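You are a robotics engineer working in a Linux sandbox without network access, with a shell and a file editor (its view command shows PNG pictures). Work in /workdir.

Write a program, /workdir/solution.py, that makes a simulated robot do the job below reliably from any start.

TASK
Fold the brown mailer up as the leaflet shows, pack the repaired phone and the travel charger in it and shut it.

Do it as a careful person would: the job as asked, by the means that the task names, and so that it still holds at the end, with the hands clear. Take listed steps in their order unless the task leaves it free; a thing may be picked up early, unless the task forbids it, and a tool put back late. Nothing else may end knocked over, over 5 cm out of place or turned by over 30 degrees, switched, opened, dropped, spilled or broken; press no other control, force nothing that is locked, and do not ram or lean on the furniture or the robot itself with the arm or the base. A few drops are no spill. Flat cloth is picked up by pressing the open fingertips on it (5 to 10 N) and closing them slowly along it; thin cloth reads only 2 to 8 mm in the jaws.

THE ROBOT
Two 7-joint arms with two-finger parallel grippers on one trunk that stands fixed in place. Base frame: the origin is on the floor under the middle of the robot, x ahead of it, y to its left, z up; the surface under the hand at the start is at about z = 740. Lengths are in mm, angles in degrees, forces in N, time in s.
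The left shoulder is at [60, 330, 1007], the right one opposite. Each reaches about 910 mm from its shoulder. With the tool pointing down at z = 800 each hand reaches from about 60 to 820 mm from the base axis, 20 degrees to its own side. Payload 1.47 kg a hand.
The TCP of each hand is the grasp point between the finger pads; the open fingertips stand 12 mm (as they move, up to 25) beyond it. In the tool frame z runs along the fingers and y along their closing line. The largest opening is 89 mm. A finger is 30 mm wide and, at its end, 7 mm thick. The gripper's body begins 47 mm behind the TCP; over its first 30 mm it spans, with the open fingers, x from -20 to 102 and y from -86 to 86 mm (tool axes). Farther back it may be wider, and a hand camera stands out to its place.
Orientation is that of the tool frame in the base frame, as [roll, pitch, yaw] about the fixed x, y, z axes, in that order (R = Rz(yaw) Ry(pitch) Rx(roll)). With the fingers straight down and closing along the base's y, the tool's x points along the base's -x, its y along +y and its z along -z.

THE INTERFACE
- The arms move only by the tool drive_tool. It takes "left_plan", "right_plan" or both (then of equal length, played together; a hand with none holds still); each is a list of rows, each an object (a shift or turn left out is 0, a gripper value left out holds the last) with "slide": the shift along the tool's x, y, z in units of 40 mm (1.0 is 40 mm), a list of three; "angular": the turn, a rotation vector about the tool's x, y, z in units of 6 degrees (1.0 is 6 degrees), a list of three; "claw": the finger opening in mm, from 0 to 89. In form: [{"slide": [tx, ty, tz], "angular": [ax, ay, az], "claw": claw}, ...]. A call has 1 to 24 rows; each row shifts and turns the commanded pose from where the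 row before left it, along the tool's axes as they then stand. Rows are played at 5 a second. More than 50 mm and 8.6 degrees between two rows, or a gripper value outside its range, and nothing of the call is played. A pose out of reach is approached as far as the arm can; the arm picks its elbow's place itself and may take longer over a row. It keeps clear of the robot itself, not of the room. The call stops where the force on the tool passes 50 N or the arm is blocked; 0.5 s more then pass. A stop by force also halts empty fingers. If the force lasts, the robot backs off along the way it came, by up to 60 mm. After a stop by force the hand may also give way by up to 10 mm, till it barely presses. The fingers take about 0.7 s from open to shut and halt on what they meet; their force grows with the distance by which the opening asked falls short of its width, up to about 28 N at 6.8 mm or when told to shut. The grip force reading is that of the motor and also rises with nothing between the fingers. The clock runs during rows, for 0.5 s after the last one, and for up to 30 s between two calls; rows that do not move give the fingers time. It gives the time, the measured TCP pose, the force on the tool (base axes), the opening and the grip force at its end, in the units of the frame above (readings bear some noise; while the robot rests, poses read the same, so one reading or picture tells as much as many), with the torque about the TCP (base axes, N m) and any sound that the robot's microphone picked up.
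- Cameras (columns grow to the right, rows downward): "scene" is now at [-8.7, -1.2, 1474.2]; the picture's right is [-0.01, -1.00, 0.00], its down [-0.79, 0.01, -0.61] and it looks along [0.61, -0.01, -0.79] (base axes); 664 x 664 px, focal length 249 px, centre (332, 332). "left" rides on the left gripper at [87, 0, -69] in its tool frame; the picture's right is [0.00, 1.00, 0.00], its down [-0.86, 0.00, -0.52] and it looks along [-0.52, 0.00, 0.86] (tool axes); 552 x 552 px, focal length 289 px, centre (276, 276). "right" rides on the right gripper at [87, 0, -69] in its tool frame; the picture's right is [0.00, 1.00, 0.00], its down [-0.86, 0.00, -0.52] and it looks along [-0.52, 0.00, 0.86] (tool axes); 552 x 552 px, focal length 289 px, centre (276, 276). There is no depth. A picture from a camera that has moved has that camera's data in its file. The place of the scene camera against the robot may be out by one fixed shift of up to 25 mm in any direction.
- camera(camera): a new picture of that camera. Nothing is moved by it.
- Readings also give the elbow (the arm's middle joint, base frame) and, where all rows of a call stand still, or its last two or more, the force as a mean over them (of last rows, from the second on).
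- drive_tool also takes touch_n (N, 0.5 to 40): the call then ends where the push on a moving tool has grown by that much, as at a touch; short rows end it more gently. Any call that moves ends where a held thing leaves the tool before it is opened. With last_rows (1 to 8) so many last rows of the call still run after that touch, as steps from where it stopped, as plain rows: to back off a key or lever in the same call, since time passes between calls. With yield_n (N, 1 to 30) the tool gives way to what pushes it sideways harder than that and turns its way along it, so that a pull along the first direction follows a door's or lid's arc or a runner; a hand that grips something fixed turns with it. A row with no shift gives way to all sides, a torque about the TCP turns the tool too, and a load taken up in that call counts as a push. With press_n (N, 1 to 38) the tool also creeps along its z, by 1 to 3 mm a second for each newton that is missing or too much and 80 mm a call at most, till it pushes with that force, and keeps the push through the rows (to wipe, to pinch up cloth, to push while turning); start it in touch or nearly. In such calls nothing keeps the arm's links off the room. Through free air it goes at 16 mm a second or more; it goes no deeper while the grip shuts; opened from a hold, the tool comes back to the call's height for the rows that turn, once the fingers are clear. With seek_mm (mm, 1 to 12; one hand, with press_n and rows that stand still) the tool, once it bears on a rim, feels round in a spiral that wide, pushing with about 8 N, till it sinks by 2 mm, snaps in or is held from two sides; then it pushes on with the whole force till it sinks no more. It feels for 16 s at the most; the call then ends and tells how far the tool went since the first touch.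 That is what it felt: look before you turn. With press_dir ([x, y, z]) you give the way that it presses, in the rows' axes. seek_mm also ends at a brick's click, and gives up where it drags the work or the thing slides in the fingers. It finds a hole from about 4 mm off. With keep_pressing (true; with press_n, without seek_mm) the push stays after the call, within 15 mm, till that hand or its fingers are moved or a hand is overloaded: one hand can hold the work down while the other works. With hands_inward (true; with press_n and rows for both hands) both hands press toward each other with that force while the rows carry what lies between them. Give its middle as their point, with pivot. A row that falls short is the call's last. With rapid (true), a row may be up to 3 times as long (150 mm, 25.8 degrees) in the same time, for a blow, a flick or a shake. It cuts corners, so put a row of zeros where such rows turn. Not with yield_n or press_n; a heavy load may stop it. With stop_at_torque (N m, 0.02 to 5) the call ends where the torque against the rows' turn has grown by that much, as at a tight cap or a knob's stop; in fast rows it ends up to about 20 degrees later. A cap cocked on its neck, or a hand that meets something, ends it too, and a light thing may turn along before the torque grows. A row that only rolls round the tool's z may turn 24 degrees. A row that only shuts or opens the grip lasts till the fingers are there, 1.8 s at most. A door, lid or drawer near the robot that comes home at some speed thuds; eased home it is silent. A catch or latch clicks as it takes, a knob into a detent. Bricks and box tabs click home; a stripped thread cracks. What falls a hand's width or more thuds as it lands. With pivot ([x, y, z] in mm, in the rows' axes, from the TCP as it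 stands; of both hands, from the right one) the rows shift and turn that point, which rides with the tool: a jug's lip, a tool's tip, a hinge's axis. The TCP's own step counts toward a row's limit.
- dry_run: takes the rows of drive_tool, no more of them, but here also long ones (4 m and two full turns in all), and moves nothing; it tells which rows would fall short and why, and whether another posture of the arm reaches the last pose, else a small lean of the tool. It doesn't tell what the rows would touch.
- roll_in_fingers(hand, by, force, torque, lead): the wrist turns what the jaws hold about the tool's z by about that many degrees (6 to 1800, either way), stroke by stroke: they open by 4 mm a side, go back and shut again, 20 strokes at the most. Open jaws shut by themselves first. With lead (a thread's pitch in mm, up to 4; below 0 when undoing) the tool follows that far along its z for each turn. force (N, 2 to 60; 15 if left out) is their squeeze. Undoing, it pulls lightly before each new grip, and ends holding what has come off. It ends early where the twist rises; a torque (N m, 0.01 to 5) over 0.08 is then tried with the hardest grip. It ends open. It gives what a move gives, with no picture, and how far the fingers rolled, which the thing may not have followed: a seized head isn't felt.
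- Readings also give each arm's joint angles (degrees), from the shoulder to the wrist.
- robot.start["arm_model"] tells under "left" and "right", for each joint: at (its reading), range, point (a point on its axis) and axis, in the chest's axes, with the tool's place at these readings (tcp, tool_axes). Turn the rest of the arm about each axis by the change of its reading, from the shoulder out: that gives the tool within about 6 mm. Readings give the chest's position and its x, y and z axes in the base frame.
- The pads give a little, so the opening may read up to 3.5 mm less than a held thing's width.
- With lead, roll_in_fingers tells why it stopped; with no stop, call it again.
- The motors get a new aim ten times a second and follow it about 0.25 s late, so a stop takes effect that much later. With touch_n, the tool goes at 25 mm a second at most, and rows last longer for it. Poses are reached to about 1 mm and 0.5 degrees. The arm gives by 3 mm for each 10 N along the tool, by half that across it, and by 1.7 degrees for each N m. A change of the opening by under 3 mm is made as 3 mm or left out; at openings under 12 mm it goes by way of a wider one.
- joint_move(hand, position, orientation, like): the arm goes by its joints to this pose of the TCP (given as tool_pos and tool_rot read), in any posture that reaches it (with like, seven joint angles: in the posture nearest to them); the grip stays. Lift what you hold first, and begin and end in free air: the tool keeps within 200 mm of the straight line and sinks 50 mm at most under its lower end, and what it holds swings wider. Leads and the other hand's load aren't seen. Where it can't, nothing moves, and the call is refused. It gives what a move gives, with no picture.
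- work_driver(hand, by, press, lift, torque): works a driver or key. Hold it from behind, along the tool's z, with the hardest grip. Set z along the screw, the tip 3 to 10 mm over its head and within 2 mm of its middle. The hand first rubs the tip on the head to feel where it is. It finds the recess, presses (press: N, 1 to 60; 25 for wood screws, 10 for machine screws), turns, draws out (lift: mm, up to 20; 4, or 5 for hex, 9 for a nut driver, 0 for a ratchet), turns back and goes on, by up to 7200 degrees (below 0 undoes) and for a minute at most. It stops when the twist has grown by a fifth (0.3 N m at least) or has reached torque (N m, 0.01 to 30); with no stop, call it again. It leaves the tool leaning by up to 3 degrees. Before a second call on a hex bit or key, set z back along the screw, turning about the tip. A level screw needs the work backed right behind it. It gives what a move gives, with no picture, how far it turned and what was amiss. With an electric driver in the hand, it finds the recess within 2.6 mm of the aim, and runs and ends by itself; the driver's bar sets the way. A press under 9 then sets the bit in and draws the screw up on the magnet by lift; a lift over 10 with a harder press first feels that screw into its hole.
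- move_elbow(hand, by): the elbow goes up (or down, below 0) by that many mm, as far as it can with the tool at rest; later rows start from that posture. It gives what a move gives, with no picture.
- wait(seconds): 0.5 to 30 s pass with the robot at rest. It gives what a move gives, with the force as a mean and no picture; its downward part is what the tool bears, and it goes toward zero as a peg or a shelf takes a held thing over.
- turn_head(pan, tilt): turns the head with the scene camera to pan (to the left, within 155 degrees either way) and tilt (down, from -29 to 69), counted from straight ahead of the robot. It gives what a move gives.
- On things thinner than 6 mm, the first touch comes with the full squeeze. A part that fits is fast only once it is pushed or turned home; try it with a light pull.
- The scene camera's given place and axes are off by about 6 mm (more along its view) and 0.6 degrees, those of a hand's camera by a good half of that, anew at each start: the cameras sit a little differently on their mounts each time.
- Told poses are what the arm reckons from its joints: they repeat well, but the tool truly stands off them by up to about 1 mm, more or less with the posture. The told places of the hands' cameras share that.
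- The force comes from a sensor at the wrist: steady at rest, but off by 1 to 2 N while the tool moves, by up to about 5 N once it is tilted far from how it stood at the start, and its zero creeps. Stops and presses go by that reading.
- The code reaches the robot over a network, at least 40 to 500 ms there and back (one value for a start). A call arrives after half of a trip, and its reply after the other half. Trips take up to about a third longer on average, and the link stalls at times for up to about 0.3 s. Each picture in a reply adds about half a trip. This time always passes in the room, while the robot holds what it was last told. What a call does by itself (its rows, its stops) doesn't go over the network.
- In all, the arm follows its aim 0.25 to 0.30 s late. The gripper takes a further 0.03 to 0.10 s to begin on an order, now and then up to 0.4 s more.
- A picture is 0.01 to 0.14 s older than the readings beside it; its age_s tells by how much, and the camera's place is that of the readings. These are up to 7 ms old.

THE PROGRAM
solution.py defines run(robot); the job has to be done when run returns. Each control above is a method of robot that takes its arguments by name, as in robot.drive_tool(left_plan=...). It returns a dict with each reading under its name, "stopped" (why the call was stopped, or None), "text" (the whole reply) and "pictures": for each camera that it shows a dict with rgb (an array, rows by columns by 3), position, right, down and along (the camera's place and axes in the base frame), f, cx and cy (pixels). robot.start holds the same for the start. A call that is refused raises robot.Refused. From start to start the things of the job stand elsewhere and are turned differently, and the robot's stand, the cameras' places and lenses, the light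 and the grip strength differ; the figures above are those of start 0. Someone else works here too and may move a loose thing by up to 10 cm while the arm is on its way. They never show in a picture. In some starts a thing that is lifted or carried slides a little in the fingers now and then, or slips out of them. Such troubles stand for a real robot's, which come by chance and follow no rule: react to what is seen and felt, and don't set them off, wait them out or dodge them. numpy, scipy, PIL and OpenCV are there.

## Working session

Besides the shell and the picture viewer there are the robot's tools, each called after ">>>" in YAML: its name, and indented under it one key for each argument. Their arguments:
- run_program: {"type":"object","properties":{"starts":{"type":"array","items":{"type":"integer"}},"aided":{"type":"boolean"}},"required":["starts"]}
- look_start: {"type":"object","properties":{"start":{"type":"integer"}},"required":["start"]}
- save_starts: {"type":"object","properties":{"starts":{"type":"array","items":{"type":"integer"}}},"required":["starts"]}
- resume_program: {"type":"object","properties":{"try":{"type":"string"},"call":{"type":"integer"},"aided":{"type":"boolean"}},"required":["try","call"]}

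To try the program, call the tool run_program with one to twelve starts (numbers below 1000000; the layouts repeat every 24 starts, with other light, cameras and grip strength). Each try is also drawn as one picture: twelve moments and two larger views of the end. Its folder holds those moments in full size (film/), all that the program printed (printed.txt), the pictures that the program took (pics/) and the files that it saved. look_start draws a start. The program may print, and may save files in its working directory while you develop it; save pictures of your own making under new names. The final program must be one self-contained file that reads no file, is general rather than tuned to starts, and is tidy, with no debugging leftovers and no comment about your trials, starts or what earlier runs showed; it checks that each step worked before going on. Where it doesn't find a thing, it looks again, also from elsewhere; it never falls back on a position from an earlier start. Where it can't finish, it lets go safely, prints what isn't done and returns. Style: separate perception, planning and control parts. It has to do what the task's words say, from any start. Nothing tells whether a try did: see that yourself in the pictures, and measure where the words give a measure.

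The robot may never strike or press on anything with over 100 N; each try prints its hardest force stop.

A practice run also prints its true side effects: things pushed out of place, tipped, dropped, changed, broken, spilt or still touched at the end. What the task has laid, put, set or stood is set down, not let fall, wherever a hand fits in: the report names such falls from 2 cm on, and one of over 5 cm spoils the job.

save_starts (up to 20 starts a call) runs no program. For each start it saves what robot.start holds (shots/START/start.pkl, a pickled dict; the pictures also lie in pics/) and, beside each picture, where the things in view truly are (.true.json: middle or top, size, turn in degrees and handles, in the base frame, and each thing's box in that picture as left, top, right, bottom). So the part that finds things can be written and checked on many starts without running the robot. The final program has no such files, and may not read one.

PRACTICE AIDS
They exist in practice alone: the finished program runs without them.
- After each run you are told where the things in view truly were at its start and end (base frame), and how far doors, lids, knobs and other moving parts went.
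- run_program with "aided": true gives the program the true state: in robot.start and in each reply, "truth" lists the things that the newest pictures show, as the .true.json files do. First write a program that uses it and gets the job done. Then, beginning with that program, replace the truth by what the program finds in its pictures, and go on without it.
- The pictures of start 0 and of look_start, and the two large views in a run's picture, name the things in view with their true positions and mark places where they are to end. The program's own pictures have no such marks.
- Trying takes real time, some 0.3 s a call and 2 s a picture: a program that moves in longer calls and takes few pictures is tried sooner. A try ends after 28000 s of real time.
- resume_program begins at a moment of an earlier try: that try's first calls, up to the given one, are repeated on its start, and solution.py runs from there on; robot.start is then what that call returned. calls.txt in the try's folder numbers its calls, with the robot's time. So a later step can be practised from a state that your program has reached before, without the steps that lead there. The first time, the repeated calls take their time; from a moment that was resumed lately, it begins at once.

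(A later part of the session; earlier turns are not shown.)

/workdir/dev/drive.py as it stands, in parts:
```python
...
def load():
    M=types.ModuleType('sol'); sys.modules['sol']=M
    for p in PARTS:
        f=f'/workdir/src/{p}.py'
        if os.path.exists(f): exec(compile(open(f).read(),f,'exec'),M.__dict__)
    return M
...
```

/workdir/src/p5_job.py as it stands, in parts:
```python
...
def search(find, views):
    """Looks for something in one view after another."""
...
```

```bash
cd /workdir; ls runs | tail -20; cat dev/smoke.py; cat dev/v17.py; grep -n -A40 "=== shut the lid" runs/073_start4/log.txt | cut -c1-260; grep -n -A40 "=== shut the lid" runs/073_start1/log.txt | cut -c1-260
```

```text
062_start12
063_start12
064_start12
065_start12
066_start12
067_start12
068_start12
069_start12
069_start3
070_start3
071_start12
071_start17
072_start12
072_start17
073_start0
073_start1
073_start13
073_start4
073_start5
073_start8
"""Runs every step once on a mock robot, to catch slips of the pen."""
import drive,pickle,sys,os,builtins,dis,types,numpy as np
from scipy.spatial.transform import Rotation as Ro
os.chdir('/tmp'); M=drive.load()
def names(c):
    for i in dis.get_instructions(c):
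        if i.opname=='LOAD_GLOBAL': yield i.argval
    for k in c.co_consts:
        if isinstance(k,types.CodeType): yield from names(k)
used=set(names(compile(drive.source(),'x','exec')))
print('undefined:',[n for n in used if n not in M.__dict__ and not hasattr(builtins,n)])
if len(sys.argv)>1: sys.exit()
class Robot:
    class Refused(Exception): pass
    def __init__(s): s.start=pickle.load(open('/workdir/shots/0/start.pkl','rb')); s.r=dict(s.start); s.n=0; s.held=2.7
    def reply(s,stopped=None): s.n+=1; s.r={**s.r,'stopped':stopped,'text':''}; return s.r
    def drive_tool(s,touch_n=None,**k):
        s.r=dict(s.r)
        for h in('left','right'):
            p,R=np.array(s.r[h+'_tool_pos']),Ro.from_euler('xyz',s.r[h+'_tool_rot'],degrees=True); rows=k.get(h+'_plan',[]); assert len(rows)<=24
            for row in rows:
                d=np.array(row.get('slide',[0,0,0]))*40; assert np.linalg.norm(d)<=50
                p=p+R.apply(d); R=R*Ro.from_rotvec(np.array(row.get('angular',[0,0,0]))*6,degrees=True)
                if 'claw' in row: assert 0<=row['claw']<=89; s.r[h+'_grip_width']=row['claw'] or s.held
            s.r[h+'_tool_pos'],s.r[h+'_tool_rot']=p,R.as_euler('xyz',degrees=True)
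        return s.reply('as was asked' if touch_n and touch_n<=2 else None)
    def joint_move(s,hand,position,orientation,like): s.r={**s.r,hand+'_tool_pos':position,hand+'_tool_rot':orientation}; return s.reply()
    def camera(s,camera): return s.reply()
    def wait(s,seconds): return s.reply()
    def turn_head(s,pan,tilt): return s.reply()
class Sight:
    def __getattr__(s,n):
        if n=='find_thing': return lambda v,t,m,near=None: M.vec(*{'phone':(600,-220,30),'charger':(520,-300,10)}[t.name]) if near is None else near
        if n=='clutter': return lambda v:np.array([[400.,-420]])
        if n=='bench_edge': return lambda v:300
        if n=='held_thing': return lambda v,t,m,near,*a:near
        return lambda *a,**k: w.mailer
M.Sight=Sight; M.View=lambda *a:a; M.Link.picture=lambda s,c:None
r=Robot(); w=M.Workplace(r); w.know(M.Mailer(M.vec(500,130,20),{}))
for st in M.steps(w):
    n=r.n; r.held=49 if 'phone' in st.words else 52 if 'charger' in st.words else 45 if 'bring' in st.words else 2.7
    for f in filter(None,(st.do,st.check,st.done)):
        try: f()
        except M.Trouble as e: print('  trouble in',st.words,':',e)
    F=dict(w.mailer.folds)
    for key,d in {'loosen the back':{'back':28},'raise the back':{'back':82},'loosen the front':{'front':50},'raise the front':{'front':84},'tuck':{'lid':-40,'tuck':84}}.items():
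        if key in st.words: F.update(d)
    if 'roll' in st.words: w.latched.add(st.words.split()[2])
    w.know(M.Mailer(M.vec(455,3,-89),F) if 'find' not in st.words and 'measure' not in st.words else w.mailer); print(r.n-n,end=' ')
print('=',r.n)
from v15 import *
def L(r,n): return pickle.load(open(f'/workdir/runs/073_start{r}/look_{n:03d}.pkl','rb'))
d=L(0,52); v=d['views'][0]; V=sight(d).corrected(view(v)); sh=M.BlockShape(M.PHONE,mailer_of(d),True); place=d['args'][2]; along=M.heading(place[2]+90)
for sag in(0,3,6): print(sag,' '.join(f'{100*cl([V],sh,np.r_[place+along*s,80-sag],slack=3):3.0f}' for s in range(-14,15,2)))
for sag in(0,3,6):
  for s in(-2,0,4,8):
    st=M.fit([V],sh,np.r_[place+along*s,80-sag],M.vec(4,4,2,3),scales=(4,3,2,2,1.4)); print(sag,s,st,round(cl([V],sh,st),2))
for r in(1,5,8,13):
    d=[d for d in looks(f'073_start{r}',name=['follow_mailer'])][-1]; v=d['views'][0]; t=truth(v); m=M.Mailer(*d['args'][0][1:]); V=sight(d).corrected(view(v))
    print(r,t.folds['lid'],t.folds['tuck'])
    for ex in({'lid':91,'tuck':98},{'lid':72,'tuck':102}):
        q=sight(d).follow_mailer(view(v),m,ex); print('  ',ex,round(q.folds['lid']),round(q.folds['tuck']),err(q,t))
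    st=M.state_of(t); out=''
    for l,tk in((91,88),(86,94),(80,98),(72,102),(64,108)):
        st[3+M.FOLDS.index('lid')],st[3+M.FOLDS.index('tuck')]=l,tk; f=M.fit([V],M.MailerShape(),st,M.SAG); out+=f' | {l}->{f[3+M.FOLDS.index("lid")]:.0f} {M.merit([V],M.MailerShape(),f):.0f}'
    print(out)
833:=== shut the lid (resume at 735)
834-736 t1438 hold_down:61 drive r[255.8  -9.6 258.2] w0 F[0.2 0.3 0.3]  
835-737 t1440 hold_down:61 joint r[253.   28.5 230.6] w0 F[ 0.2 -1.2 -0.1] q[-99  46 107 126 -15  63 -72]  
836-738 t1442 hold_down:61 joint r[252.3  45.3 206.2] w0 F[-0.3 -0.2 -0.1] q[-97  38  91 127  15  58  -8]  
837-739 t1444 hold_down:61 joint r[253.9  31.3 183.1] w0 F[-0.3  0.2  0.1] q[-86  31  68 127  41  69  56]  
838-740 t1447 hold_down:61 joint r[259.4 -10.  160.4] w0 F[-0.3  0.2 -0.1] q[-68  29  40 130  53  85 123]  
839-741 t1449 hold_down:61 drive r[95.8 -4.  80.5] w0 F[0.2 0.3 0. ]  
840-742 t1451 hold_down:61 drive r[95.  -4.4 68.8] w0 F[ 0.7 -0.3  1.3]  touch
841-743 t1452 hold_down:61 drive r[94.1 -4.7 67.7] w0 F[ 0.6 -1.3 10.1] charger=(460,-70,13,-92,t0) 
842-744 t1453 hold_down:61 drive r[94.2 -4.8 67.3] w0 F[ 0.9 -1.3 10.5]  
843-745 t1454 view_from:41 drive l[395.7 -94.8 220.1] w89 F[-0.2  0.1  0.2] [rF[ 1 -1 10]]  
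844-746 t1457 view_from:41 joint l[327.  -57.8 190.4] w89 F[-0.2 -0.1  0.3] q[-110   47  118  139  -35   70  -63] [rF[ 1 -1 11]]  
845-747 t1459 view_from:41 joint l[259.8 -10.2 159.8] w89 F[ 0.3 -0.3 -0.1] q[ -89   53  103  133  -42   64 -143] [rF[ 1 -1 11]]  
846-748 t1461 view_from:42 drive l[129.9 -10.1 270.3] w89 F[-0.6  0.4  0.1] [rF[ 1 -1 10]]  
847-749 t1461 view:37 camer [rF[ 1 -1 10]]  
848-750 t1463 view_from:44 drive l[259.7 -10.7 270.1] w89 F[-0.6  0.   0.4] [rF[ 1 -1 11]]  
849-   SEEN 72 follow_mailer l [465.5  -8.6 -92.2] L=-43 ERR [ 1.6  1.5 -0.2]  scnan cl0.84 (2.3s)
850-751 t1466 shut:480 joint l[260.6  47.7 235.1] w89 F[-0.7  0.6  0. ] q[ -72   41   96  108  -30   79 -119] [rF[0 0 0]] box=(-4,-2,0) phone=(466,16,11,-2,t0) charger=(460,-69,13,-92,t0) 
851-752 t1468 shut:480 joint l[260.5  81.  201.2] w89 F[0.2 0.4 0.1] q[-49  31  69  98 -22  79 -96] [rF[ 0 -1  0]] L=-42 box=(-5,-2,0) phone=(466,17,11,-2,t0) charger=(460,-68,13,-92,t0) 
852-753 t1469 shut:480 joint l[259.6  93.8 167. ] w89 F[ 0.1  0.3 -0.2] q[-23  29  39  91 -15  81 -73] [rF[ 0 -1  0]]  
853-754 t1472 shut:481 drive l[  9.5  92.2 127.6] w89 F[-0.4 -0.3 -0.2] [rF[ 0 -1  0]]  
854-755 t1477 shut:482 drive l[ 10.1 -16.8 155.1] w89 F[ 0.1 -0.   0.3] [rF[0 0 0]] B=91 L=-23 box=(-5,-70,0) phone=(397,20,11,-2,t0) charger=(391,-65,13,-92,t0) 
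855-756 t1483 shut:482 drive l[  9.7 -47.4  59.4] w69 F[1.3 0.4 4.4] [rF[0 0 0]] B=90 L=-79 T=123 RW=90 box=(-4,-190,0) phone=(275,26,11,-2,t0) charger=(268,-64,13,-94,t0) 
856-757 t1484 shut:482 drive l[  9.6 -47.8  47. ] w67 F[ 0.5 -0.3  3.8] [rF[0 0 0]] L=-97 T=106 box=(-4,-192,0) phone=(272,25,11,-2,t0) charger=(265,-64,13,-93,t0) 
857-758 t1485 shut:483 drive l[ 10.2 -48.9  67.9] w64 F[-0.4 -0.6  2.3] [rF[0 0 0]] L=-89 T=92 box=(-4,-193,0) tilt=3 phone=(271,25,8,-1,t3) charger=(264,-64,10,-93,t3) stopped in row 4 (left hand): the held thing left the tool; the commanded pose is now the m
858-759 t1487 shut:483 drive l[  9.8 -47.8 105.3] w67 F[ 0.4 -1.7  1.1] [rF[0 0 0]] L=-72 T=85 tilt=7 phone=(271,26,5,-1,t7) charger=(263,-64,6,-93,t7) 
859-760 t1490 free_hands:71 drive l[260.9 -49.5 180.1] w67 F[ 0.7 -1.4  0. ] [rF[0 0 0]] box=(-64,-194,31) tilt=30 phone=(287,88,-713,17,t30) charger=(340,30,-710,-151,t38) heard: thud
860-761 t1493 free_hands:71 drive r[259.  -18.9 148.7] w0 F[-0.4 -0.2 -0.1]  
861-762 t1494 view_from:41 drive l[266.9 -54.6 186.6] w89 F[ 0.4 -1.5 -0.2]  
862-763 t1495 view_from:41 joint l[267.5   9.6 180.2] w89 F[ 0.1 -1.5  0.1] q[-15 -17  23 144  14  37 -94]  
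863-764 t1496 view_from:41 joint l[268.7  69.3 173.6] w89 F[ 0.4  0.2 -0.1] q[ -41   -1   47  128   11   42 -111]  
864-765 t1498 view_from:41 joint l[265.8  69.7 166.8] w89 F[-0.4  0.2 -0.2] q[ -75   22   84  123  -14   49 -127]  
865-766 t1500 view_from:41 joint l[260.2 -10.2 160. ] w89 F[-0.4  0.3  0.3] q[ -88   53  102  133  -42   64 -143]  
866-767 t1501 view_from:42 drive l[129.   -9.4 269.5] w89 F[0.2 0.5 0.3]  
867-768 t1501 view:37 camer  
868-769 t1503 view_from:44 drive l[259.4  -9.9 269.6] w89 F[ 0.2 -0.2  0. ]  
869-   SEEN 73 follow_mailer l None scnan cl0.06 (11.1s)
870-770 t1515 view_from:41 joint l[259.9 -10.4 159.5] w89 F[-0.2 -0.1  0.2] q[ -89   66  101  133  -45   66 -144] phone=(288,88,-713,17,t30) 
871-771 t1517 view_from:42 drive l[198.9 -60.5 300.7] w89 F[0.5 0.1 0. ]  
872-772 t1517 view:37 camer  
873-773 t1518 view_from:44 drive l[259.6 -10.6 300.4] w89 F[ 0.3 -0.   0.3]  
--
875:=== shut the lid (resume at 773)
876-774 t1532 hold_down:61 joint r[259.4 -10.2 159.9] w0 F[-0.5 -0.2  0. ] q[-68  29  40 129  53  85 122]  
877-775 t1535 hold_down:61 drive r[95.3 -5.  80.1] w0 F[-0.2  0.2 -0.2] phone=(288,88,-713,18,t30) 
878-776 t1536 hold_down:61 drive r[95.3 -4.6 61.5] w0 F[ 0.6 -0.3  0.3]  
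879-   TROUBLE the right hand felt nothing where it came down
880-777 t1540 free_hands:71 drive r[259.4 -18.5 150. ] w0 F[ 0.4 -0.3  0. ]  
881-778 t1541 view_from:41 joint l[260.1 -10.2 159.8] w89 F[0.  0.3 0. ] q[ -88   53  102  133  -42   64 -143]  
882-779 t1542 view_from:42 drive l[130.1  -9.6 269.7] w89 F[ 0.1 -0.  -0.2]  
883-780 t1542 view:37 camer  
884-781 t1544 view_from:44 drive l[259.9  -9.6 269.8] w89 F[ 0.1 -0.3 -0.3]  
885-   SEEN 75 follow_mailer l None scnan cl0.05 (12.5s)
886-782 t1558 view_from:41 joint l[260.3  -9.9 159.6] w89 F[ 0.2 -0.1  0.1] q[ -89   66  101  133  -45   66 -144]  
887-783 t1560 view_from:42 drive l[199.7 -61.1 300.4] w89 F[ 0.2  0.4 -0.4]  
888-784 t1560 view:37 camer  
889-785 t1561 view_from:44 drive l[259.7 -10.6 300.4] w89 F[-0.7 -0.2  0.2]  
890-   SEEN 76 follow_mailer l None scnan cl0.08 (12.3s)
891:=== shut the lid (resume at 785)
892-786 t1574 hold_down:61 joint r[259.8  -9.7 159.8] w0 F[ 0.3 -0.4  0.3] q[-68  29  40 129  53  85 122] charger=(340,30,-711,-151,t38) 
893-787 t1577 hold_down:61 drive r[95.3 -5.2 80.7] w0 F[-0.1  0.1 -0.1]  
894-788 t1578 hold_down:61 drive r[94.2 -5.5 61.3] w0 F[ 0.2 -0.2  0.2]  
895-   TROUBLE the right hand felt nothing where it came down
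896-789 t1582 free_hands:71 drive r[258.9 -19.5 149.4] w0 F[ 0.1 -0.1  0.1]  
897-790 t1583 view_from:41 joint l[259.6  -9.7 159.9] w89 F[ 0.1  0.4 -0.1] q[ -88   53  102  133  -42   64 -143]  
898-791 t1585 view_from:42 drive l[130.  -10.9 270.1] w89 F[-0.  -0.2  0. ]  
899-792 t1585 view:37 camer  
900-793 t1586 view_from:44 drive l[260.4 -10.9 269.4] w89 F[-0.2 -0.3  0. ]  
901-   SEEN 77 follow_mailer l None scnan cl0.06 (12.9s)
902-794 t1600 view_from:41 joint l[260.4  -9.7 160.3] w89 F[-0.1 -0.5  0.4] q[ -89   66  101  133  -45   66 -144] phone=(288,89,-714,18,t30) 
903-795 t1602 view_from:42 drive l[199.2 -60.8 300.1] w89 F[-0.3 -0.3  0. ]  
904-796 t1602 view:37 camer  
905-797 t1603 view_from:44 drive l[260.5 -10.4 298.8] w89 F[-0.1 -0.1 -0.3]  
906-   SEEN 78 follow_mailer l None scnan cl0.08 (12.1s)
839:=== shut the lid (resume at 740)
840-741 t1534 hold_down:61 drive r[256.8  -9.6 258.5] w0 F[ 0.1 -0.2 -0.2]  
841-742 t1536 hold_down:61 joint r[255.5  28.5 230.8] w0 F[ 0.4 -0.2 -0.3] q[-104   48  110  129  -16   64  -73]  
842-743 t1539 hold_down:61 joint r[253.3  46.8 205.9] w0 F[-0.3 -0.   0.2] q[-102   39   95  130   13   58   -9]  
843-744 t1541 hold_down:61 joint r[255.3  34.2 183.4] w0 F[-0.1 -0.  -0.2] q[-91  31  71 129  39  69  56]  
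844-745 t1543 hold_down:61 joint r[259.8 -10.2 159.9] w0 F[ 0.3 -0.2 -0.2] q[-72  28  41 132  51  86 122]  
845-746 t1545 hold_down:61 drive r[95.1 -5.4 78.7] w0 F[-0.1  0.1 -0.1]  
846-747 t1547 hold_down:61 drive r[94.9 -4.3 69.7] w0 F[0.7 0.2 0.3]  touch
847-748 t1548 hold_down:61 drive r[93.6 -4.5 68.6] w0 F[ 0.3 -0.3 12.7]  
848-749 t1549 hold_down:61 drive r[93.7 -4.5 68.6] w0 F[ 1.2 -0.2 11.3]  
849-750 t1550 view_from:41 drive l[401.4 -99.1 220. ] w89 F[0.2 0.2 0.3] [rF[ 1  0 11]]  
850-751 t1553 view_from:41 joint l[354.3 -66.6 200.4] w89 F[0.3 0.1 0.4] q[-113   57  122  141  -41   79  -28] [rF[ 1  0 11]]  
851-752 t1555 view_from:41 joint l[307.2 -36.4 180.3] w89 F[0.1 0.1 0. ] q[-102   55  114  139  -42   71  -85] [rF[ 1  0 11]]  
852-753 t1557 view_from:41 joint l[259.8  -9.6 159.9] w89 F[0.2 0.2 0. ] q[ -92   53  106  137  -42   63 -141] [rF[ 1  0 11]]  
853-754 t1559 view_from:42 drive l[129.6  -9.5 270.3] w89 F[-0.2 -0.3  0. ] [rF[ 1  0 11]]  
854-755 t1559 view:37 camer [rF[ 1  0 11]]  
855-756 t1561 view_from:44 drive l[259.9 -10.4 270.4] w89 F[-0.2 -0.4  0. ] [rF[ 2  0 11]]  
856-   SEEN 73 follow_mailer l [447.7 -11.7 -92. ] L=-42 ERR [-1.4  1.7 -0. ]  scnan cl0.81 (3.0s)
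857-757 t1565 shut:480 joint l[259.   49.1 235.7] w89 F[-0.5 -0.5  0.1] q[ -75   42  100  112  -30   78 -116] [rF[ 1  0 11]] box=(1,-2,0) 
858-758 t1566 shut:480 joint l[259.5  82.9 201.7] w89 F[0.1 0.1 0. ] q[-54  30  74 102 -21  78 -95] [rF[ 1  0 11]]  
859-759 t1568 shut:480 joint l[260.   92.5 168.6] w89 F[-0.2  0.1 -0.5] q[-30  27  47  97 -16  80 -71] [rF[ 1  0 11]]  
860-760 t1570 shut:481 drive l[  9.8  92.5 127.5] w88 F[ 0.1  0.1 -0.4] [rF[ 1  0 11]]  
861-761 t1576 shut:482 drive l[ 10.7 -16.7 153.4] w89 F[-0.2  0.9  0.4] [rF[ 1  0 11]] B=91 L=16 
862-762 t1581 shut:482 drive l[ 10.3 -47.8  57.3] w67 F[0.8 0.1 3.6] [rF[ 3 -1 11]] L=84 T=96 box=(0,-2,0) 
863-763 t1583 shut:482 drive l[ 10.3 -47.7  48. ] w67 F[ 2.2 -0.7  8.1] [rF[ 4 -1 12]] F=89 L=91 T=88 
864-764 t1585 shut:483 drive l[ 10.2 -47.4 103.7] w66 F[0.5 0.2 0.1] [rF[ 3  0 11]] L=72 T=102 
865-765 t1588 free_hands:71 drive l[260.2 -49.4 178.6] w66 F[0.3 0.4 0.4] [rF[ 4 -1 11]]  
866-766 t1589 free_hands:71 drive r[98.9 -7.2 69. ] w0 F[0.2 0.  0.1] phone=(446,9,11,178,t0) charger=(443,-71,13,88,t0) 
867-767 t1592 free_hands:71 drive r[260.2 -12.7 150. ] w0 F[ 0.1 -0.  -0.3]  
868-768 t1593 view_from:41 drive l[269.9 -59.  185.6] w89 F[0.3 0.1 0.3]  
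869-769 t1596 view_from:41 joint l[269.    9.8 178.5] w89 F[0.5 0.2 0.3] q[-16 -21  26 147  17  37 -94]  
870-770 t1597 view_from:41 joint l[269.7  80.5 172.5] w89 F[-0.2  0.1  0.3] q[ -47   -3   53  130   14   42 -111]  
871-771 t1599 view_from:41 joint l[265.9  80.3 166.6] w89 F[-0.  -0.1 -0.1] q[ -78   21   87  125  -14   48 -126]  
872-772 t1601 view_from:41 joint l[259.1  -9.9 160.2] w89 F[ 0.2 -0.1 -0.2] q[ -92   53  105  137  -42   63 -142]  
873-773 t1603 view_from:42 drive l[130.  -10.6 269.6] w89 F[-0.2  0.2  0.1]  
874-774 t1603 view:37 camer  
875-775 t1605 view_from:44 drive l[260.6 -10.6 269.8] w89 F[-0.2  0.1  0.1]  
876-   SEEN 74 follow_mailer l [448.1 -11.  -92. ] L=90 ERR [-1.1  2.   0. ] L+19 T-17 scnan cl0.71 (2.4s)
```

```bash
cd /workdir; for r in 072_start12 072_start17 073_start5 073_start8 073_start13; do echo $r; grep -A40 "=== shut the lid" runs/$r/log.txt | grep -E "shut:48[1-9]|shut:4[0-9][0-9] drive|hold_down.*drive|SEEN|free_hands" | cut -c1-200; done; ls runs/073_start1 | head -20; ls runs/073_start1/film
```

```text
072_start12
710 t1414 hold_down:61 drive r[256.8  -9.5 257.9] w0 F[0.2 0.2 0.1]  
715 t1425 hold_down:61 drive r[95.3 -4.9 80.5] w0 F[-0.2 -0.   0.1]  
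716 t1427 hold_down:61 drive r[95.8 -4.5 70.1] w0 F[1.2 0.1 1.5]  touch
717 t1428 hold_down:61 drive r[94.4 -4.6 69.2] w0 F[ 1.4  0.1 10.9]  
718 t1429 hold_down:61 drive r[94.4 -4.6 68.9] w0 F[ 2.2 -0.5 12.9]  
   SEEN 68 follow_mailer l [463.4  -7.5 -91.6] L=-43 ERR [-2.5  0.3 -0.6]  scnan cl0.83 (2.6s)
728 t1448 shut:479 drive l[  8.8  93.9 128.9] w89 F[ 0.2 -0.1  0.7] [rF[ 1 -1 12]]  
729 t1454 shut:480 drive l[  9.7 -15.4 154.7] w89 F[-0.5  0.5  0.3] [rF[ 1  0 12]] B=91 L=16 
730 t1459 shut:480 drive l[  9.3 -46.8  57.6] w67 F[ 1.  -1.   4.2] [rF[ 2  0 12]] L=83 T=96 LW=89 box=(2,-0,1) phone=(466,10,11,-1,t0) 
731 t1461 shut:480 drive l[  9.2 -46.8  48. ] w67 F[ 2.4 -3.1  8. ] [rF[ 1  0 12]] F=89 L=91 T=88 
732 t1463 shut:481 drive l[  9.3 -46.7 104.8] w66 F[ 0.4 -2.2  0.8] [rF[ 2  0 12]]  
733 t1466 free_hands:71 drive l[260.5 -49.9 178.6] w66 F[ 0.2 -2.2  0.8] [rF[ 2 -1 12]]  
734 t1467 free_hands:71 drive r[98.7 -2.2 70.2] w0 F[ 0.2  0.  -0.4] charger=(462,-68,20,-91,t25) 
735 t1470 free_hands:71 drive r[259.4 -14.8 149.9] w0 F[ 0.3 -0.   0. ]  
   SEEN 69 follow_mailer l [462.9  -7.4 -91.3] L=87 ERR [-1.6 -0.1 -0.3] L-4 scnan cl0.79 (2.6s)
072_start17
774 t1526 hold_down:61 drive r[257.   -8.1 257.8] w0 F[ 0.1 -0.  -0.3] box=(-1,0,-0) 
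779 t1536 hold_down:61 drive r[94.5 -5.  79.3] w0 F[-0.2 -0.1  0. ]  
780 t1538 hold_down:61 drive r[94.8 -5.1 70.2] w0 F[ 0.7 -0.   1. ]  touch
781 t1539 hold_down:61 drive r[93.8 -5.2 69.2] w0 F[ 0.8 -0.7 11.5]  
782 t1540 hold_down:61 drive r[93.4 -5.2 68.9] w0 F[ 2.2 -1.3 14.2]  
   SEEN 85 follow_mailer l [464.   -2.5 -90.4] L=-43 ERR [ 0.5  1.  -0.4]  scnan cl0.84 (2.7s)
792 t1560 shut:479 drive l[  9.6  93.6 128.1] w89 F[ 0.2 -0.3  0.1] [rF[ 2 -1 15]]  
793 t1566 shut:480 drive l[  9.5 -14.4 154.3] w89 F[-0.3  0.4  0.4] [rF[ 2 -1 15]] B=91 L=15 
794 t1571 shut:480 drive l[ 10.6 -46.6  56.5] w66 F[ 1.2 -0.5  2.8] [rF[ 2 -1 14]] L=84 T=95 RW=89 
795 t1572 shut:480 drive l[ 10.4 -45.7  47.6] w67 F[ 3.8 -2.3  8.4] [rF[ 2 -1 14]] F=89 L=91 T=88 
796 t1575 shut:481 drive l[ 10.4 -46.3 103.5] w66 F[ 1.2 -1.5 -0.7] [rF[ 2 -1 14]]  
797 t1578 free_hands:71 drive l[260.3 -48.5 179.3] w66 F[ 1.  -1.6 -0.2] [rF[ 2 -1 14]]  
798 t1579 free_hands:71 drive r[96.7 -6.5 69.7] w0 F[ 0.2 -0.1  0. ] T=89 
799 t1581 free_hands:71 drive r[260.  -17.5 150.5] w0 F[ 0.2 -0.2  0.1]  
   SEEN 86 follow_mailer l [462.5  -1.7 -90. ] L=91 ERR [-0.3 -0.5 -0. ]  scnan cl0.82 (2.5s)
073_start5
717 t1620 hold_down:61 drive r[256.8  -9.6 258.3] w0 F[-0.6  0.1  0.2] box=(1,-1,-0) 
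722 t1632 hold_down:61 drive r[94.1 -4.9 79.8] w0 F[ 0.4 -0.2  0. ]  
723 t1633 hold_down:61 drive r[95.4 -4.7 70.1] w0 F[ 0.3 -0.1  1. ]  touch
724 t1634 hold_down:61 drive r[94.4 -5.1 69.1] w0 F[ 1.4  0.  10.9]  
725 t1636 hold_down:61 drive r[94.4 -5.1 69. ] w0 F[ 1.1  0.1 11.9]  
   SEEN 70 follow_mailer l [433.2  -6.4 -91.4] L=-44 ERR [-1.6 -0.8 -0.4]  scnan cl0.85 (2.7s)
736 t1659 shut:481 drive l[  9.9  94.1 125.8] w88 F[-0.1  0.2 -0.1] [rF[ 1  0 13]]  
737 t1664 shut:482 drive l[ 10.2 -15.6 155.1] w89 F[0.1 0.4 0.7] [rF[ 2  0 14]] B=91 L=16 
738 t1670 shut:482 drive l[ 10.6 -48.2  57. ] w66 F[ 2.4 -0.4  3.6] [rF[ 1  0 13]] L=84 T=95 box=(2,-0,0) charger=(432,-68,13,-91,t0) 
739 t1672 shut:482 drive l[ 10.3 -47.7  48.1] w67 F[ 2.6 -1.   7.1] [rF[ 1  0 13]] F=89 L=91 T=88 
740 t1674 shut:483 drive l[ 10.2 -47.7 104.2] w66 F[ 0.2 -0.2 -0.1] [rF[ 1  0 13]] L=90 T=90 
741 t1678 free_hands:71 drive l[261.1 -49.3 179.3] w66 F[ 0.6 -0.1  0. ] [rF[ 1  0 14]]  
742 t1679 free_hands:71 drive r[96.9 -2.9 70.4] w0 F[-0.4 -0.3  0. ]  
743 t1682 free_hands:71 drive r[260.6 -23.  149.8] w0 F[-0.3 -0.1  0.1]  
   SEEN 71 follow_mailer l [432.9  -6.2 -91.2] L=89 ERR [-1.8 -0.1 -0.2]  scnan cl0.84 (2.4s)
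073_start8
768 t1798 hold_down:61 drive r[256.4  -9.6 258. ] w0 F[-0.1 -0.2 -0.1]  
773 t1811 hold_down:61 drive r[94.1 -5.7 79.3] w0 F[ 0.3 -0.2  0.2]  
774 t1813 hold_down:61 drive r[95.3 -5.3 69.2] w0 F[0.6 0.  0.4]  touch
775 t1814 hold_down:61 drive r[94.  -5.4 68.4] w0 F[ 1.3 -0.3 12. ]  
776 t1815 hold_down:61 drive r[94.9 -5.3 67.6] w0 F[ 2.6 -0.5 10.6]  
   SEEN 81 follow_mailer l [441.8 -12.7 -92.2] L=-44 ERR [-1.4  2.7 -0.2]  scnan cl0.85 (2.5s)
787 t1839 shut:481 drive l[  8.8  93.8 126.2] w88 F[0.1 0.2 0.3] [rF[ 3  0 11]]  
788 t1845 shut:482 drive l[  9.6 -15.6 154. ] w88 F[ 0.1  0.8 -0.2] [rF[ 3 -1 11]] B=91 L=15 
789 t1851 shut:482 drive l[  9.7 -47.8  57.8] w66 F[0.4 0.7 3.9] [rF[ 3  0 11]] L=83 T=96 
790 t1853 shut:482 drive l[  9.5 -47.7  48.4] w67 F[ 1.8 -1.2  8.1] [rF[ 3  0 11]] F=89 L=91 T=88 
791 t1855 shut:483 drive l[  9.6 -47.7 103.7] w66 F[-0.3 -0.5  0. ] [rF[ 3 -1 11]] T=89 
792 t1859 free_hands:71 drive l[260.  -49.8 179.2] w66 F[-0.4 -0.3  0. ] [rF[ 4 -1 11]]  
793 t1860 free_hands:71 drive r[99.6 -5.7 67.7] w0 F[-0.3  0.1 -0.2] box=(0,-3,0) phone=(440,8,11,178,t0) charger=(436,-72,13,-92,t0) 
794 t1863 free_hands:71 drive r[260.6 -19.  150.7] w0 F[-0.4  0.  -0.1]  
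   SEEN 82 follow_mailer l [441.  -12.9 -91.9] L=90 ERR [-0.2  2.   0.1]  scnan cl0.80 (2.5s)
073_start13
707 t1390 hold_down:61 drive r[257.8  -9.1 258.8] w0 F[-0.2  0.2  0.5] box=(1,-2,0) 
712 t1400 hold_down:61 drive r[93.2 -5.3 80.3] w0 F[-0.6 -0.3  0.4]  
713 t1402 hold_down:61 drive r[94.4 -5.  71. ] w0 F[ 0.5  0.4 -0.2]  touch
714 t1403 hold_down:61 drive r[93.5 -4.9 69.6] w0 F[ 0.9 -1.8 11.3]  
715 t1404 hold_down:61 drive r[93.4 -4.9 69.5] w0 F[ 1.5 -0.6 12.9]  
   SEEN 68 follow_mailer l [435.9  -2.9 -92.2] L=-43 ERR [-1.1 -0.1 -0.2]  scnan cl0.85 (2.2s)
726 t1424 shut:481 drive l[  9.   92.5 126.8] w88 F[ 0.2 -0.  -0.4] [rF[ 1 -1 11]]  
727 t1429 shut:482 drive l[  9.8 -16.4 153.8] w88 F[ 0.8  1.  -0.2] [rF[ 1 -1 11]] B=91 L=17 phone=(438,19,11,178,t0) 
728 t1435 shut:482 drive l[ 10.4 -47.9  56.1] w66 F[1.2 1.1 3. ] [rF[ 1 -1 11]] F=89 L=85 T=94 
729 t1436 shut:482 drive l[ 10.2 -47.7  48.4] w67 F[ 3.3 -0.3  9.4] [rF[ 1 -1 11]] L=91 T=88 
730 t1438 shut:483 drive l[  9.6 -47.5 103.7] w66 F[ 0.9  0.6 -0.2] [rF[ 1 -1 11]]  
731 t1441 free_hands:71 drive l[260.4 -49.9 179.9] w66 F[0.1 0.8 0.3] [rF[ 1 -1 12]] T=89 
732 t1442 free_hands:71 drive r[95.3 -3.  70.7] w0 F[ 0.2  0.9 -0.1]  
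733 t1444 free_hands:71 drive r[260.3 -21.5 150. ] w0 F[ 0.3 -0.  -0.7]  
   SEEN 69 follow_mailer l [435.8  -2.3 -92.2] L=90 ERR [-1.7 -0.2 -0.2]  scnan cl0.85 (2.3s)
calls.txt
film
film.png
log.txt
look_001.pkl
look_002.pkl
look_003.pkl
look_004.pkl
look_005.pkl
look_006.pkl
look_007.pkl
look_008.pkl
look_009.pkl
look_010.pkl
look_011.pkl
look_012.pkl
look_013.pkl
look_014.pkl
look_015.pkl
look_016.pkl
00_0s.png
01_43s.png
02_112s.png
03_185s.png
04_276s.png
05_381s.png
06_569s.png
07_710s.png
08_879s.png
09_1090s.png
10_1433s.png
11_1605s.png
```

View /workdir/start0/pics/000_scene.png

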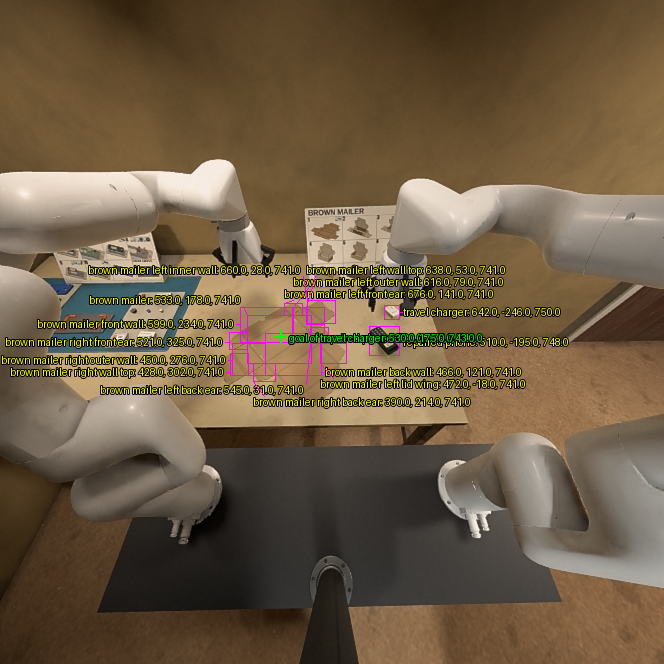

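```bash
cd /workdir; grep -n "charger=" runs/072_start12/log.txt | tail -8 | cut -c1-260; cat runs/072_start12/printed.txt | tail -12; ls runs/072_start12 | grep -v -E "look_|state_"; python - <<'E'
import pickle,glob
f=sorted(glob.glob('/workdir/runs/072_start12/look_*.pkl'))
for g in f[-2:]:
    d=pickle.load(open(g,'rb')); T=d['views'][0]['truth']
    for k in ('travel charger','repaired phone','brown mailer'): print(g[-12:],k,{a:T[k][a] for a in T[k] if a in('centre','yaw','tilt','size')})
E
```

```text
96:79 t127 carry:208 drive r[ 565.  -284.4   21.5] w52 F[ 0.1  0.1 -0.5] charger=(564,-284,28,-21,t0) 
97:80 t129 carry:208 drive r[ 565.4 -284.7    3.9] w52 F[-0.1  0.4  1. ] charger=(564,-284,10,-21,t0) touch
782:695 t1388 carry:204 drive r[463.9 -68.8  88.6] w52 F[ 0.4 -0.2 -0.9] charger=(464,-68,89,-92,t0) 
783:696 t1389 lower_into_mailer:190 drive r[463.4 -68.7  88.7] w52 F[ 0.5  0.  -0.5] charger=(463,-68,89,-91,t0) 
786:698 t1390 lower_into_mailer:193 drive r[463.3 -67.7  89.3] w52 F[ 0.1  0.3 -0.5] charger=(463,-66,90,-91,t0) 
787:699 t1394 lower_into_mailer:193 drive r[461.9 -66.6  28.1] w52 F[-0.3 -0.2  1.5] charger=(462,-66,29,-91,t0) touch
788:700 t1395 carry:210 drive r[461.8 -66.7  29.3] w59 F[ 0.2 -0.2  0.6] charger=(462,-68,20,-91,t26) 
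827:734 t1467 free_hands:71 drive r[98.7 -2.2 70.2] w0 F[ 0.2  0.  -0.4] charger=(462,-68,20,-91,t25) 
394 fold the left ears in: LBE=84 LFE=85
440 set the front wall upright: F=84
459 roll the right wall in: B=89 F=89 RBE=90 RO=90 RT=80 RI=99
504 roll the left wall in: LBE=90 LFE=90 LO=90 LT=80 LI=99
549 fold the left wing in: LW=90
585 fold the right wing in: RW=91
625 fold the tuck flap: L=-43 T=86
649 pack the phone and the charger: 
683 pack the phone and the charger: 
709 shut the lid: L=87
The mailer is packed and shut.
743 calls, 2041 s
calls.txt
film
film.png
log.txt
pics
printed.txt
solution.py
look_068.pkl travel charger {'centre': [462.0, -68.0, 760.0], 'size': [38.0, 52.0, 20.0], 'yaw': -91.0, 'tilt': 26}
look_068.pkl repaired phone {'centre': [467.0, 10.0, 751.0], 'size': [49.0, 114.0, 16.0], 'yaw': -1.0, 'tilt': 0}
look_068.pkl brown mailer {'centre': [463.0, -10.0, 741.0], 'size': [196.0, 113.0, 3.0], 'yaw': -91.0, 'tilt': 0}
look_069.pkl travel charger {'centre': [462.0, -68.0, 760.0], 'size': [38.0, 52.0, 20.0], 'yaw': -91.0, 'tilt': 25}
look_069.pkl repaired phone {'centre': [466.0, 10.0, 751.0], 'size': [49.0, 114.0, 16.0], 'yaw': -1.0, 'tilt': 0}
look_069.pkl brown mailer {'centre': [463.0, -9.0, 741.0], 'size': [196.0, 113.0, 3.0], 'yaw': -91.0, 'tilt': 0}
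```

```bash
cd /workdir; python - <<'E'
import pickle,glob,re
for r in ['072_start12','072_start17','073_start1','073_start5','073_start8','073_start13']:
    f=sorted(glob.glob(f'/workdir/runs/{r}/look_*.pkl'))
    for g in f[-2:]:
        d=pickle.load(open(g,'rb')); T=d['views'][0]['truth']
        print(r,g[-7:-4],{''.join(w[0] for w in k.split()):T[k]['now'] for k in T if 'now' in T[k] and any(s in k for s in('lid','tuck','front wall','back wall','inner','outer','top'))})
    t=open(f'/workdir/runs/{r}/log.txt').read()
    s=t[t.index('=== fold the tuck'):t.index('=== pack')]
    print('   ',[l[:150] for l in s.split('\n') if 'fold_tuck' in l and ('wait' in l or 'T=1' in l or 'L=-7' in l)])
E
python - <<'E'
import pickle,glob
d=pickle.load(open(sorted(glob.glob('/workdir/runs/073_start1/look_*.pkl'))[-1],'rb')); T=d['views'][0]['truth']
for k in ('lid','tuck flap','left lid wing','brown mailer'): print(k,T[k])
E
```

```text
072_start12 068 {'bw': 89.3, 'l': -42.8, 'rlw': 90.9, 'tf': 85.5, 'llw': 88.5, 'row': 90.4, 'rwt': 81.0, 'low': 89.6, 'fw': 90.0, 'riw': 98.2, 'lwt': 80.5, 'liw': 98.8}
072_start12 069 {'bw': 91.2, 'l': 91.1, 'rlw': 90.9, 'tf': 88.5, 'llw': 89.0, 'row': 89.6, 'rwt': 81.0, 'low': 89.6, 'fw': 89.2, 'riw': 98.2, 'lwt': 80.5, 'liw': 98.8}
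    ['636 t1268 fold_tuck:426 drive r[  9.7 141.3 101.4] w3 F[ 0.2 -0.1  2.4] [lF[ 2 -2 11]] B=87 L=-71 T=142 box=(-1,-2,0) ', '637 t1280 fold_tuck:427 wait [rF[0 0 2]] [lF[ 1 -1  9]] L=-72 T=143 box=(0,-2,0) ']
072_start17 085 {'llw': 90.5, 'l': -42.8, 'bw': 89.5, 'tf': 85.3, 'low': 89.6, 'lwt': 80.4, 'liw': 98.8, 'rlw': 87.4, 'fw': 90.1, 'row': 90.4, 'rwt': 81.1, 'riw': 98.2}
072_start17 086 {'llw': 90.5, 'l': 91.0, 'bw': 91.2, 'tf': 88.6, 'low': 89.6, 'lwt': 80.4, 'liw': 98.8, 'rlw': 89.1, 'fw': 89.2, 'row': 89.6, 'rwt': 81.1, 'riw': 98.2}
    ['665 t1326 fold_tuck:426 drive r[  9.7 142.6 102.9] w3 F[-2.  -0.4  0.5] [lF[ 1 -1  7]] B=87 L=-70 T=142 ', '666 t1339 fold_tuck:427 wait [rF[-2  0  0]] [lF[0 0 6]] B=88 L=-72 T=143 ']
073_start1 073 {'llw': 91.4, 'l': -41.8, 'tf': 84.7, 'bw': 89.4, 'rlw': 90.7, 'low': 89.6, 'lwt': 80.6, 'liw': 98.6, 'row': 90.3, 'rwt': 81.0, 'riw': 98.3, 'fw': 90.2}
073_start1 074 {'llw': 91.4, 'l': 71.6, 'tf': 102.4, 'bw': 91.1, 'rlw': 90.7, 'low': 89.6, 'lwt': 80.6, 'liw': 98.6, 'row': 89.6, 'rwt': 81.0, 'riw': 98.3, 'fw': 89.2}
    ['667 t1381 fold_tuck:431 drive r[  9.3 141.3 102.9] w3 F[-0.1  1.7  3.4] [lF[1 0 8]] B=88 L=-71 T=142 box=(-3,-1,-0) ', '668 t1393 fold_tuck:432 wait [rF[0 2 3]] [lF[1 0 6]] L=-72 ']
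073_start5 070 {'llw': 89.1, 'tf': 85.6, 'l': -43.5, 'liw': 98.3, 'bw': 89.9, 'lwt': 80.9, 'rlw': 90.5, 'low': 89.6, 'row': 90.4, 'rwt': 81.7, 'riw': 97.6, 'fw': 90.0}
073_start5 071 {'llw': 89.1, 'tf': 89.7, 'l': 89.9, 'liw': 98.3, 'bw': 91.2, 'lwt': 80.9, 'rlw': 90.5, 'low': 89.6, 'row': 89.6, 'rwt': 81.7, 'riw': 97.5, 'fw': 89.2}
    ['644 t1453 fold_tuck:431 drive r[  9.7 141.1 103.4] w3 F[0.3 0.5 3.2] [lF[0 0 1]] B=88 L=-71 T=141 box=(1,-1,0) ', '645 t1466 fold_tuck:432 wait [rF[0 1 2]] [lF[1 0 0]] B=89 L=-74 T=143 ']
073_start8 081 {'l': -43.0, 'tf': 85.4, 'llw': 90.0, 'bw': 89.6, 'rlw': 88.8, 'low': 89.6, 'row': 90.4, 'lwt': 80.4, 'liw': 98.8, 'rwt': 80.6, 'riw': 98.7, 'fw': 90.1}
073_start8 082 {'l': 90.8, 'tf': 88.8, 'llw': 90.0, 'bw': 91.2, 'rlw': 89.0, 'low': 89.6, 'row': 89.6, 'lwt': 80.4, 'liw': 98.8, 'rwt': 80.6, 'riw': 98.7, 'fw': 89.2}
    ['671 t1570 fold_tuck:431 drive r[  8.4 141.  103.8] w3 F[ 0.  -0.3  2.9] [lF[1 0 2]] B=87 L=-70 T=141 ', '672 t1583 fold_tuck:432 wait [rF[-1 -1  2]] [lF[0 0 0]] B=88 L=-73 T=142 box=(-2,-2,-0) ']
073_start13 068 {'rlw': 90.2, 'l': -42.8, 'bw': 89.6, 'row': 90.3, 'tf': 85.5, 'rwt': 81.1, 'riw': 98.2, 'llw': 89.1, 'fw': 90.1, 'low': 89.6, 'lwt': 80.5, 'liw': 98.8}
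073_start13 069 {'rlw': 90.2, 'l': 90.9, 'bw': 91.2, 'row': 89.6, 'tf': 88.7, 'rwt': 81.1, 'riw': 98.1, 'llw': 89.1, 'fw': 89.2, 'low': 89.6, 'lwt': 80.5, 'liw': 98.8}
    ['634 t1249 fold_tuck:431 drive r[  8.6 140.8 101.8] w3 F[0.9 0.3 3. ] [lF[0 0 3]] B=87 L=-71 T=142 box=(-1,-2,0) ', '635 t1262 fold_tuck:432 wait [rF[0 1 3]] [lF[0 0 2]] B=88 L=-73 T=143 box=(0,-2,0) ']
lid {'name': 'brown mailer lid', 'centre': [449.0, -12.0, 819.0], 'moves': 'turns', 'axis': [-0.03, -1.0, 0.0], 'pivot': [501.0, -14.0, 802.0], 'now': 71.6, 'shut_open': [90.0, 0.0]}
tuck flap {'name': 'brown mailer tuck flap', 'centre': [394.0, -11.0, 808.0], 'handles': [[393.0, -11.0, 789.0]], 'moves': 'turns', 'axis': [-0.03, -1.0, 0.0], 'pivot': [397.0, -11.0, 835.0], 'now': 102.4, 'shut_open': [90.0, 0.0]}
left lid wing {'name': 'brown mailer left lid wing', 'centre': [444.0, 74.0, 798.0], 'handles': [[427.0, 74.0, 780.0]], 'moves': 'turns', 'axis': [-0.95, 0.03, 0.3], 'pivot': [453.0, 75.0, 818.0], 'now': 91.4, 'shut_open': [90.0, 0.0]}
brown mailer {'name': 'brown mailer', 'centre': [446.0, -12.0, 741.0], 'size': [196.0, 113.0, 3.0], 'yaw': -92.0, 'tilt': 0, 'foot_top_z': [740.0, 743.0]}
```

```bash
cd /workdir; python - <<'E'
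import glob,re,collections
m=collections.defaultdict(list)
for f in glob.glob('/workdir/runs/07[23]_*/log.txt'):
    step=''
    for l in open(f):
        if l.startswith('==='): step=l[4:].split(' (')[0]
        g=re.search(r'\[[lr]F\[\s*(-?\d+)\s+(-?\d+)\s+(-?\d+)\]\]',l)
        if g: m[step].append(int(g.group(3)))
for k,v in m.items(): print(k,min(v),max(v),sorted(v)[:8])
E
```

```text
loosen the back wall 18 36 [18, 18, 18, 18, 19, 19, 19, 19]
raise the back wall 18 27 [18, 18, 18, 18, 19, 19, 19, 19]
loosen the front wall 32 36 [32, 32, 32, 32, 32, 32, 32, 32]
raise the front wall 33 36 [33, 33, 33, 33, 33, 33, 33, 33]
fold the right ears in 23 27 [23, 23, 23, 23, 23, 23, 23, 23]
fold the left ears in 22 28 [22, 22, 23, 23, 23, 23, 23, 23]
set the front wall upright 23 27 [23, 23, 23, 23, 23, 23, 23, 23]
roll the right wall in -1 13 [-1, -1, 0, 0, 0, 0, 0, 0]
roll the left wall in 0 16 [0, 0, 0, 0, 1, 2, 2, 3]
fold the left wing in 4 17 [4, 5, 5, 5, 5, 5, 5, 5]
fold the right wing in 1 16 [1, 4, 4, 4, 5, 5, 5, 5]
fold the tuck flap 0 11 [0, 0, 0, 0, 0, 0, 0, 0]
pack the phone and the charger -2 0 [-2, -1, -1, -1, -1, -1, -1, -1]
shut the lid 0 15 [0, 0, 0, 0, 0, 0, 0, 0]
```

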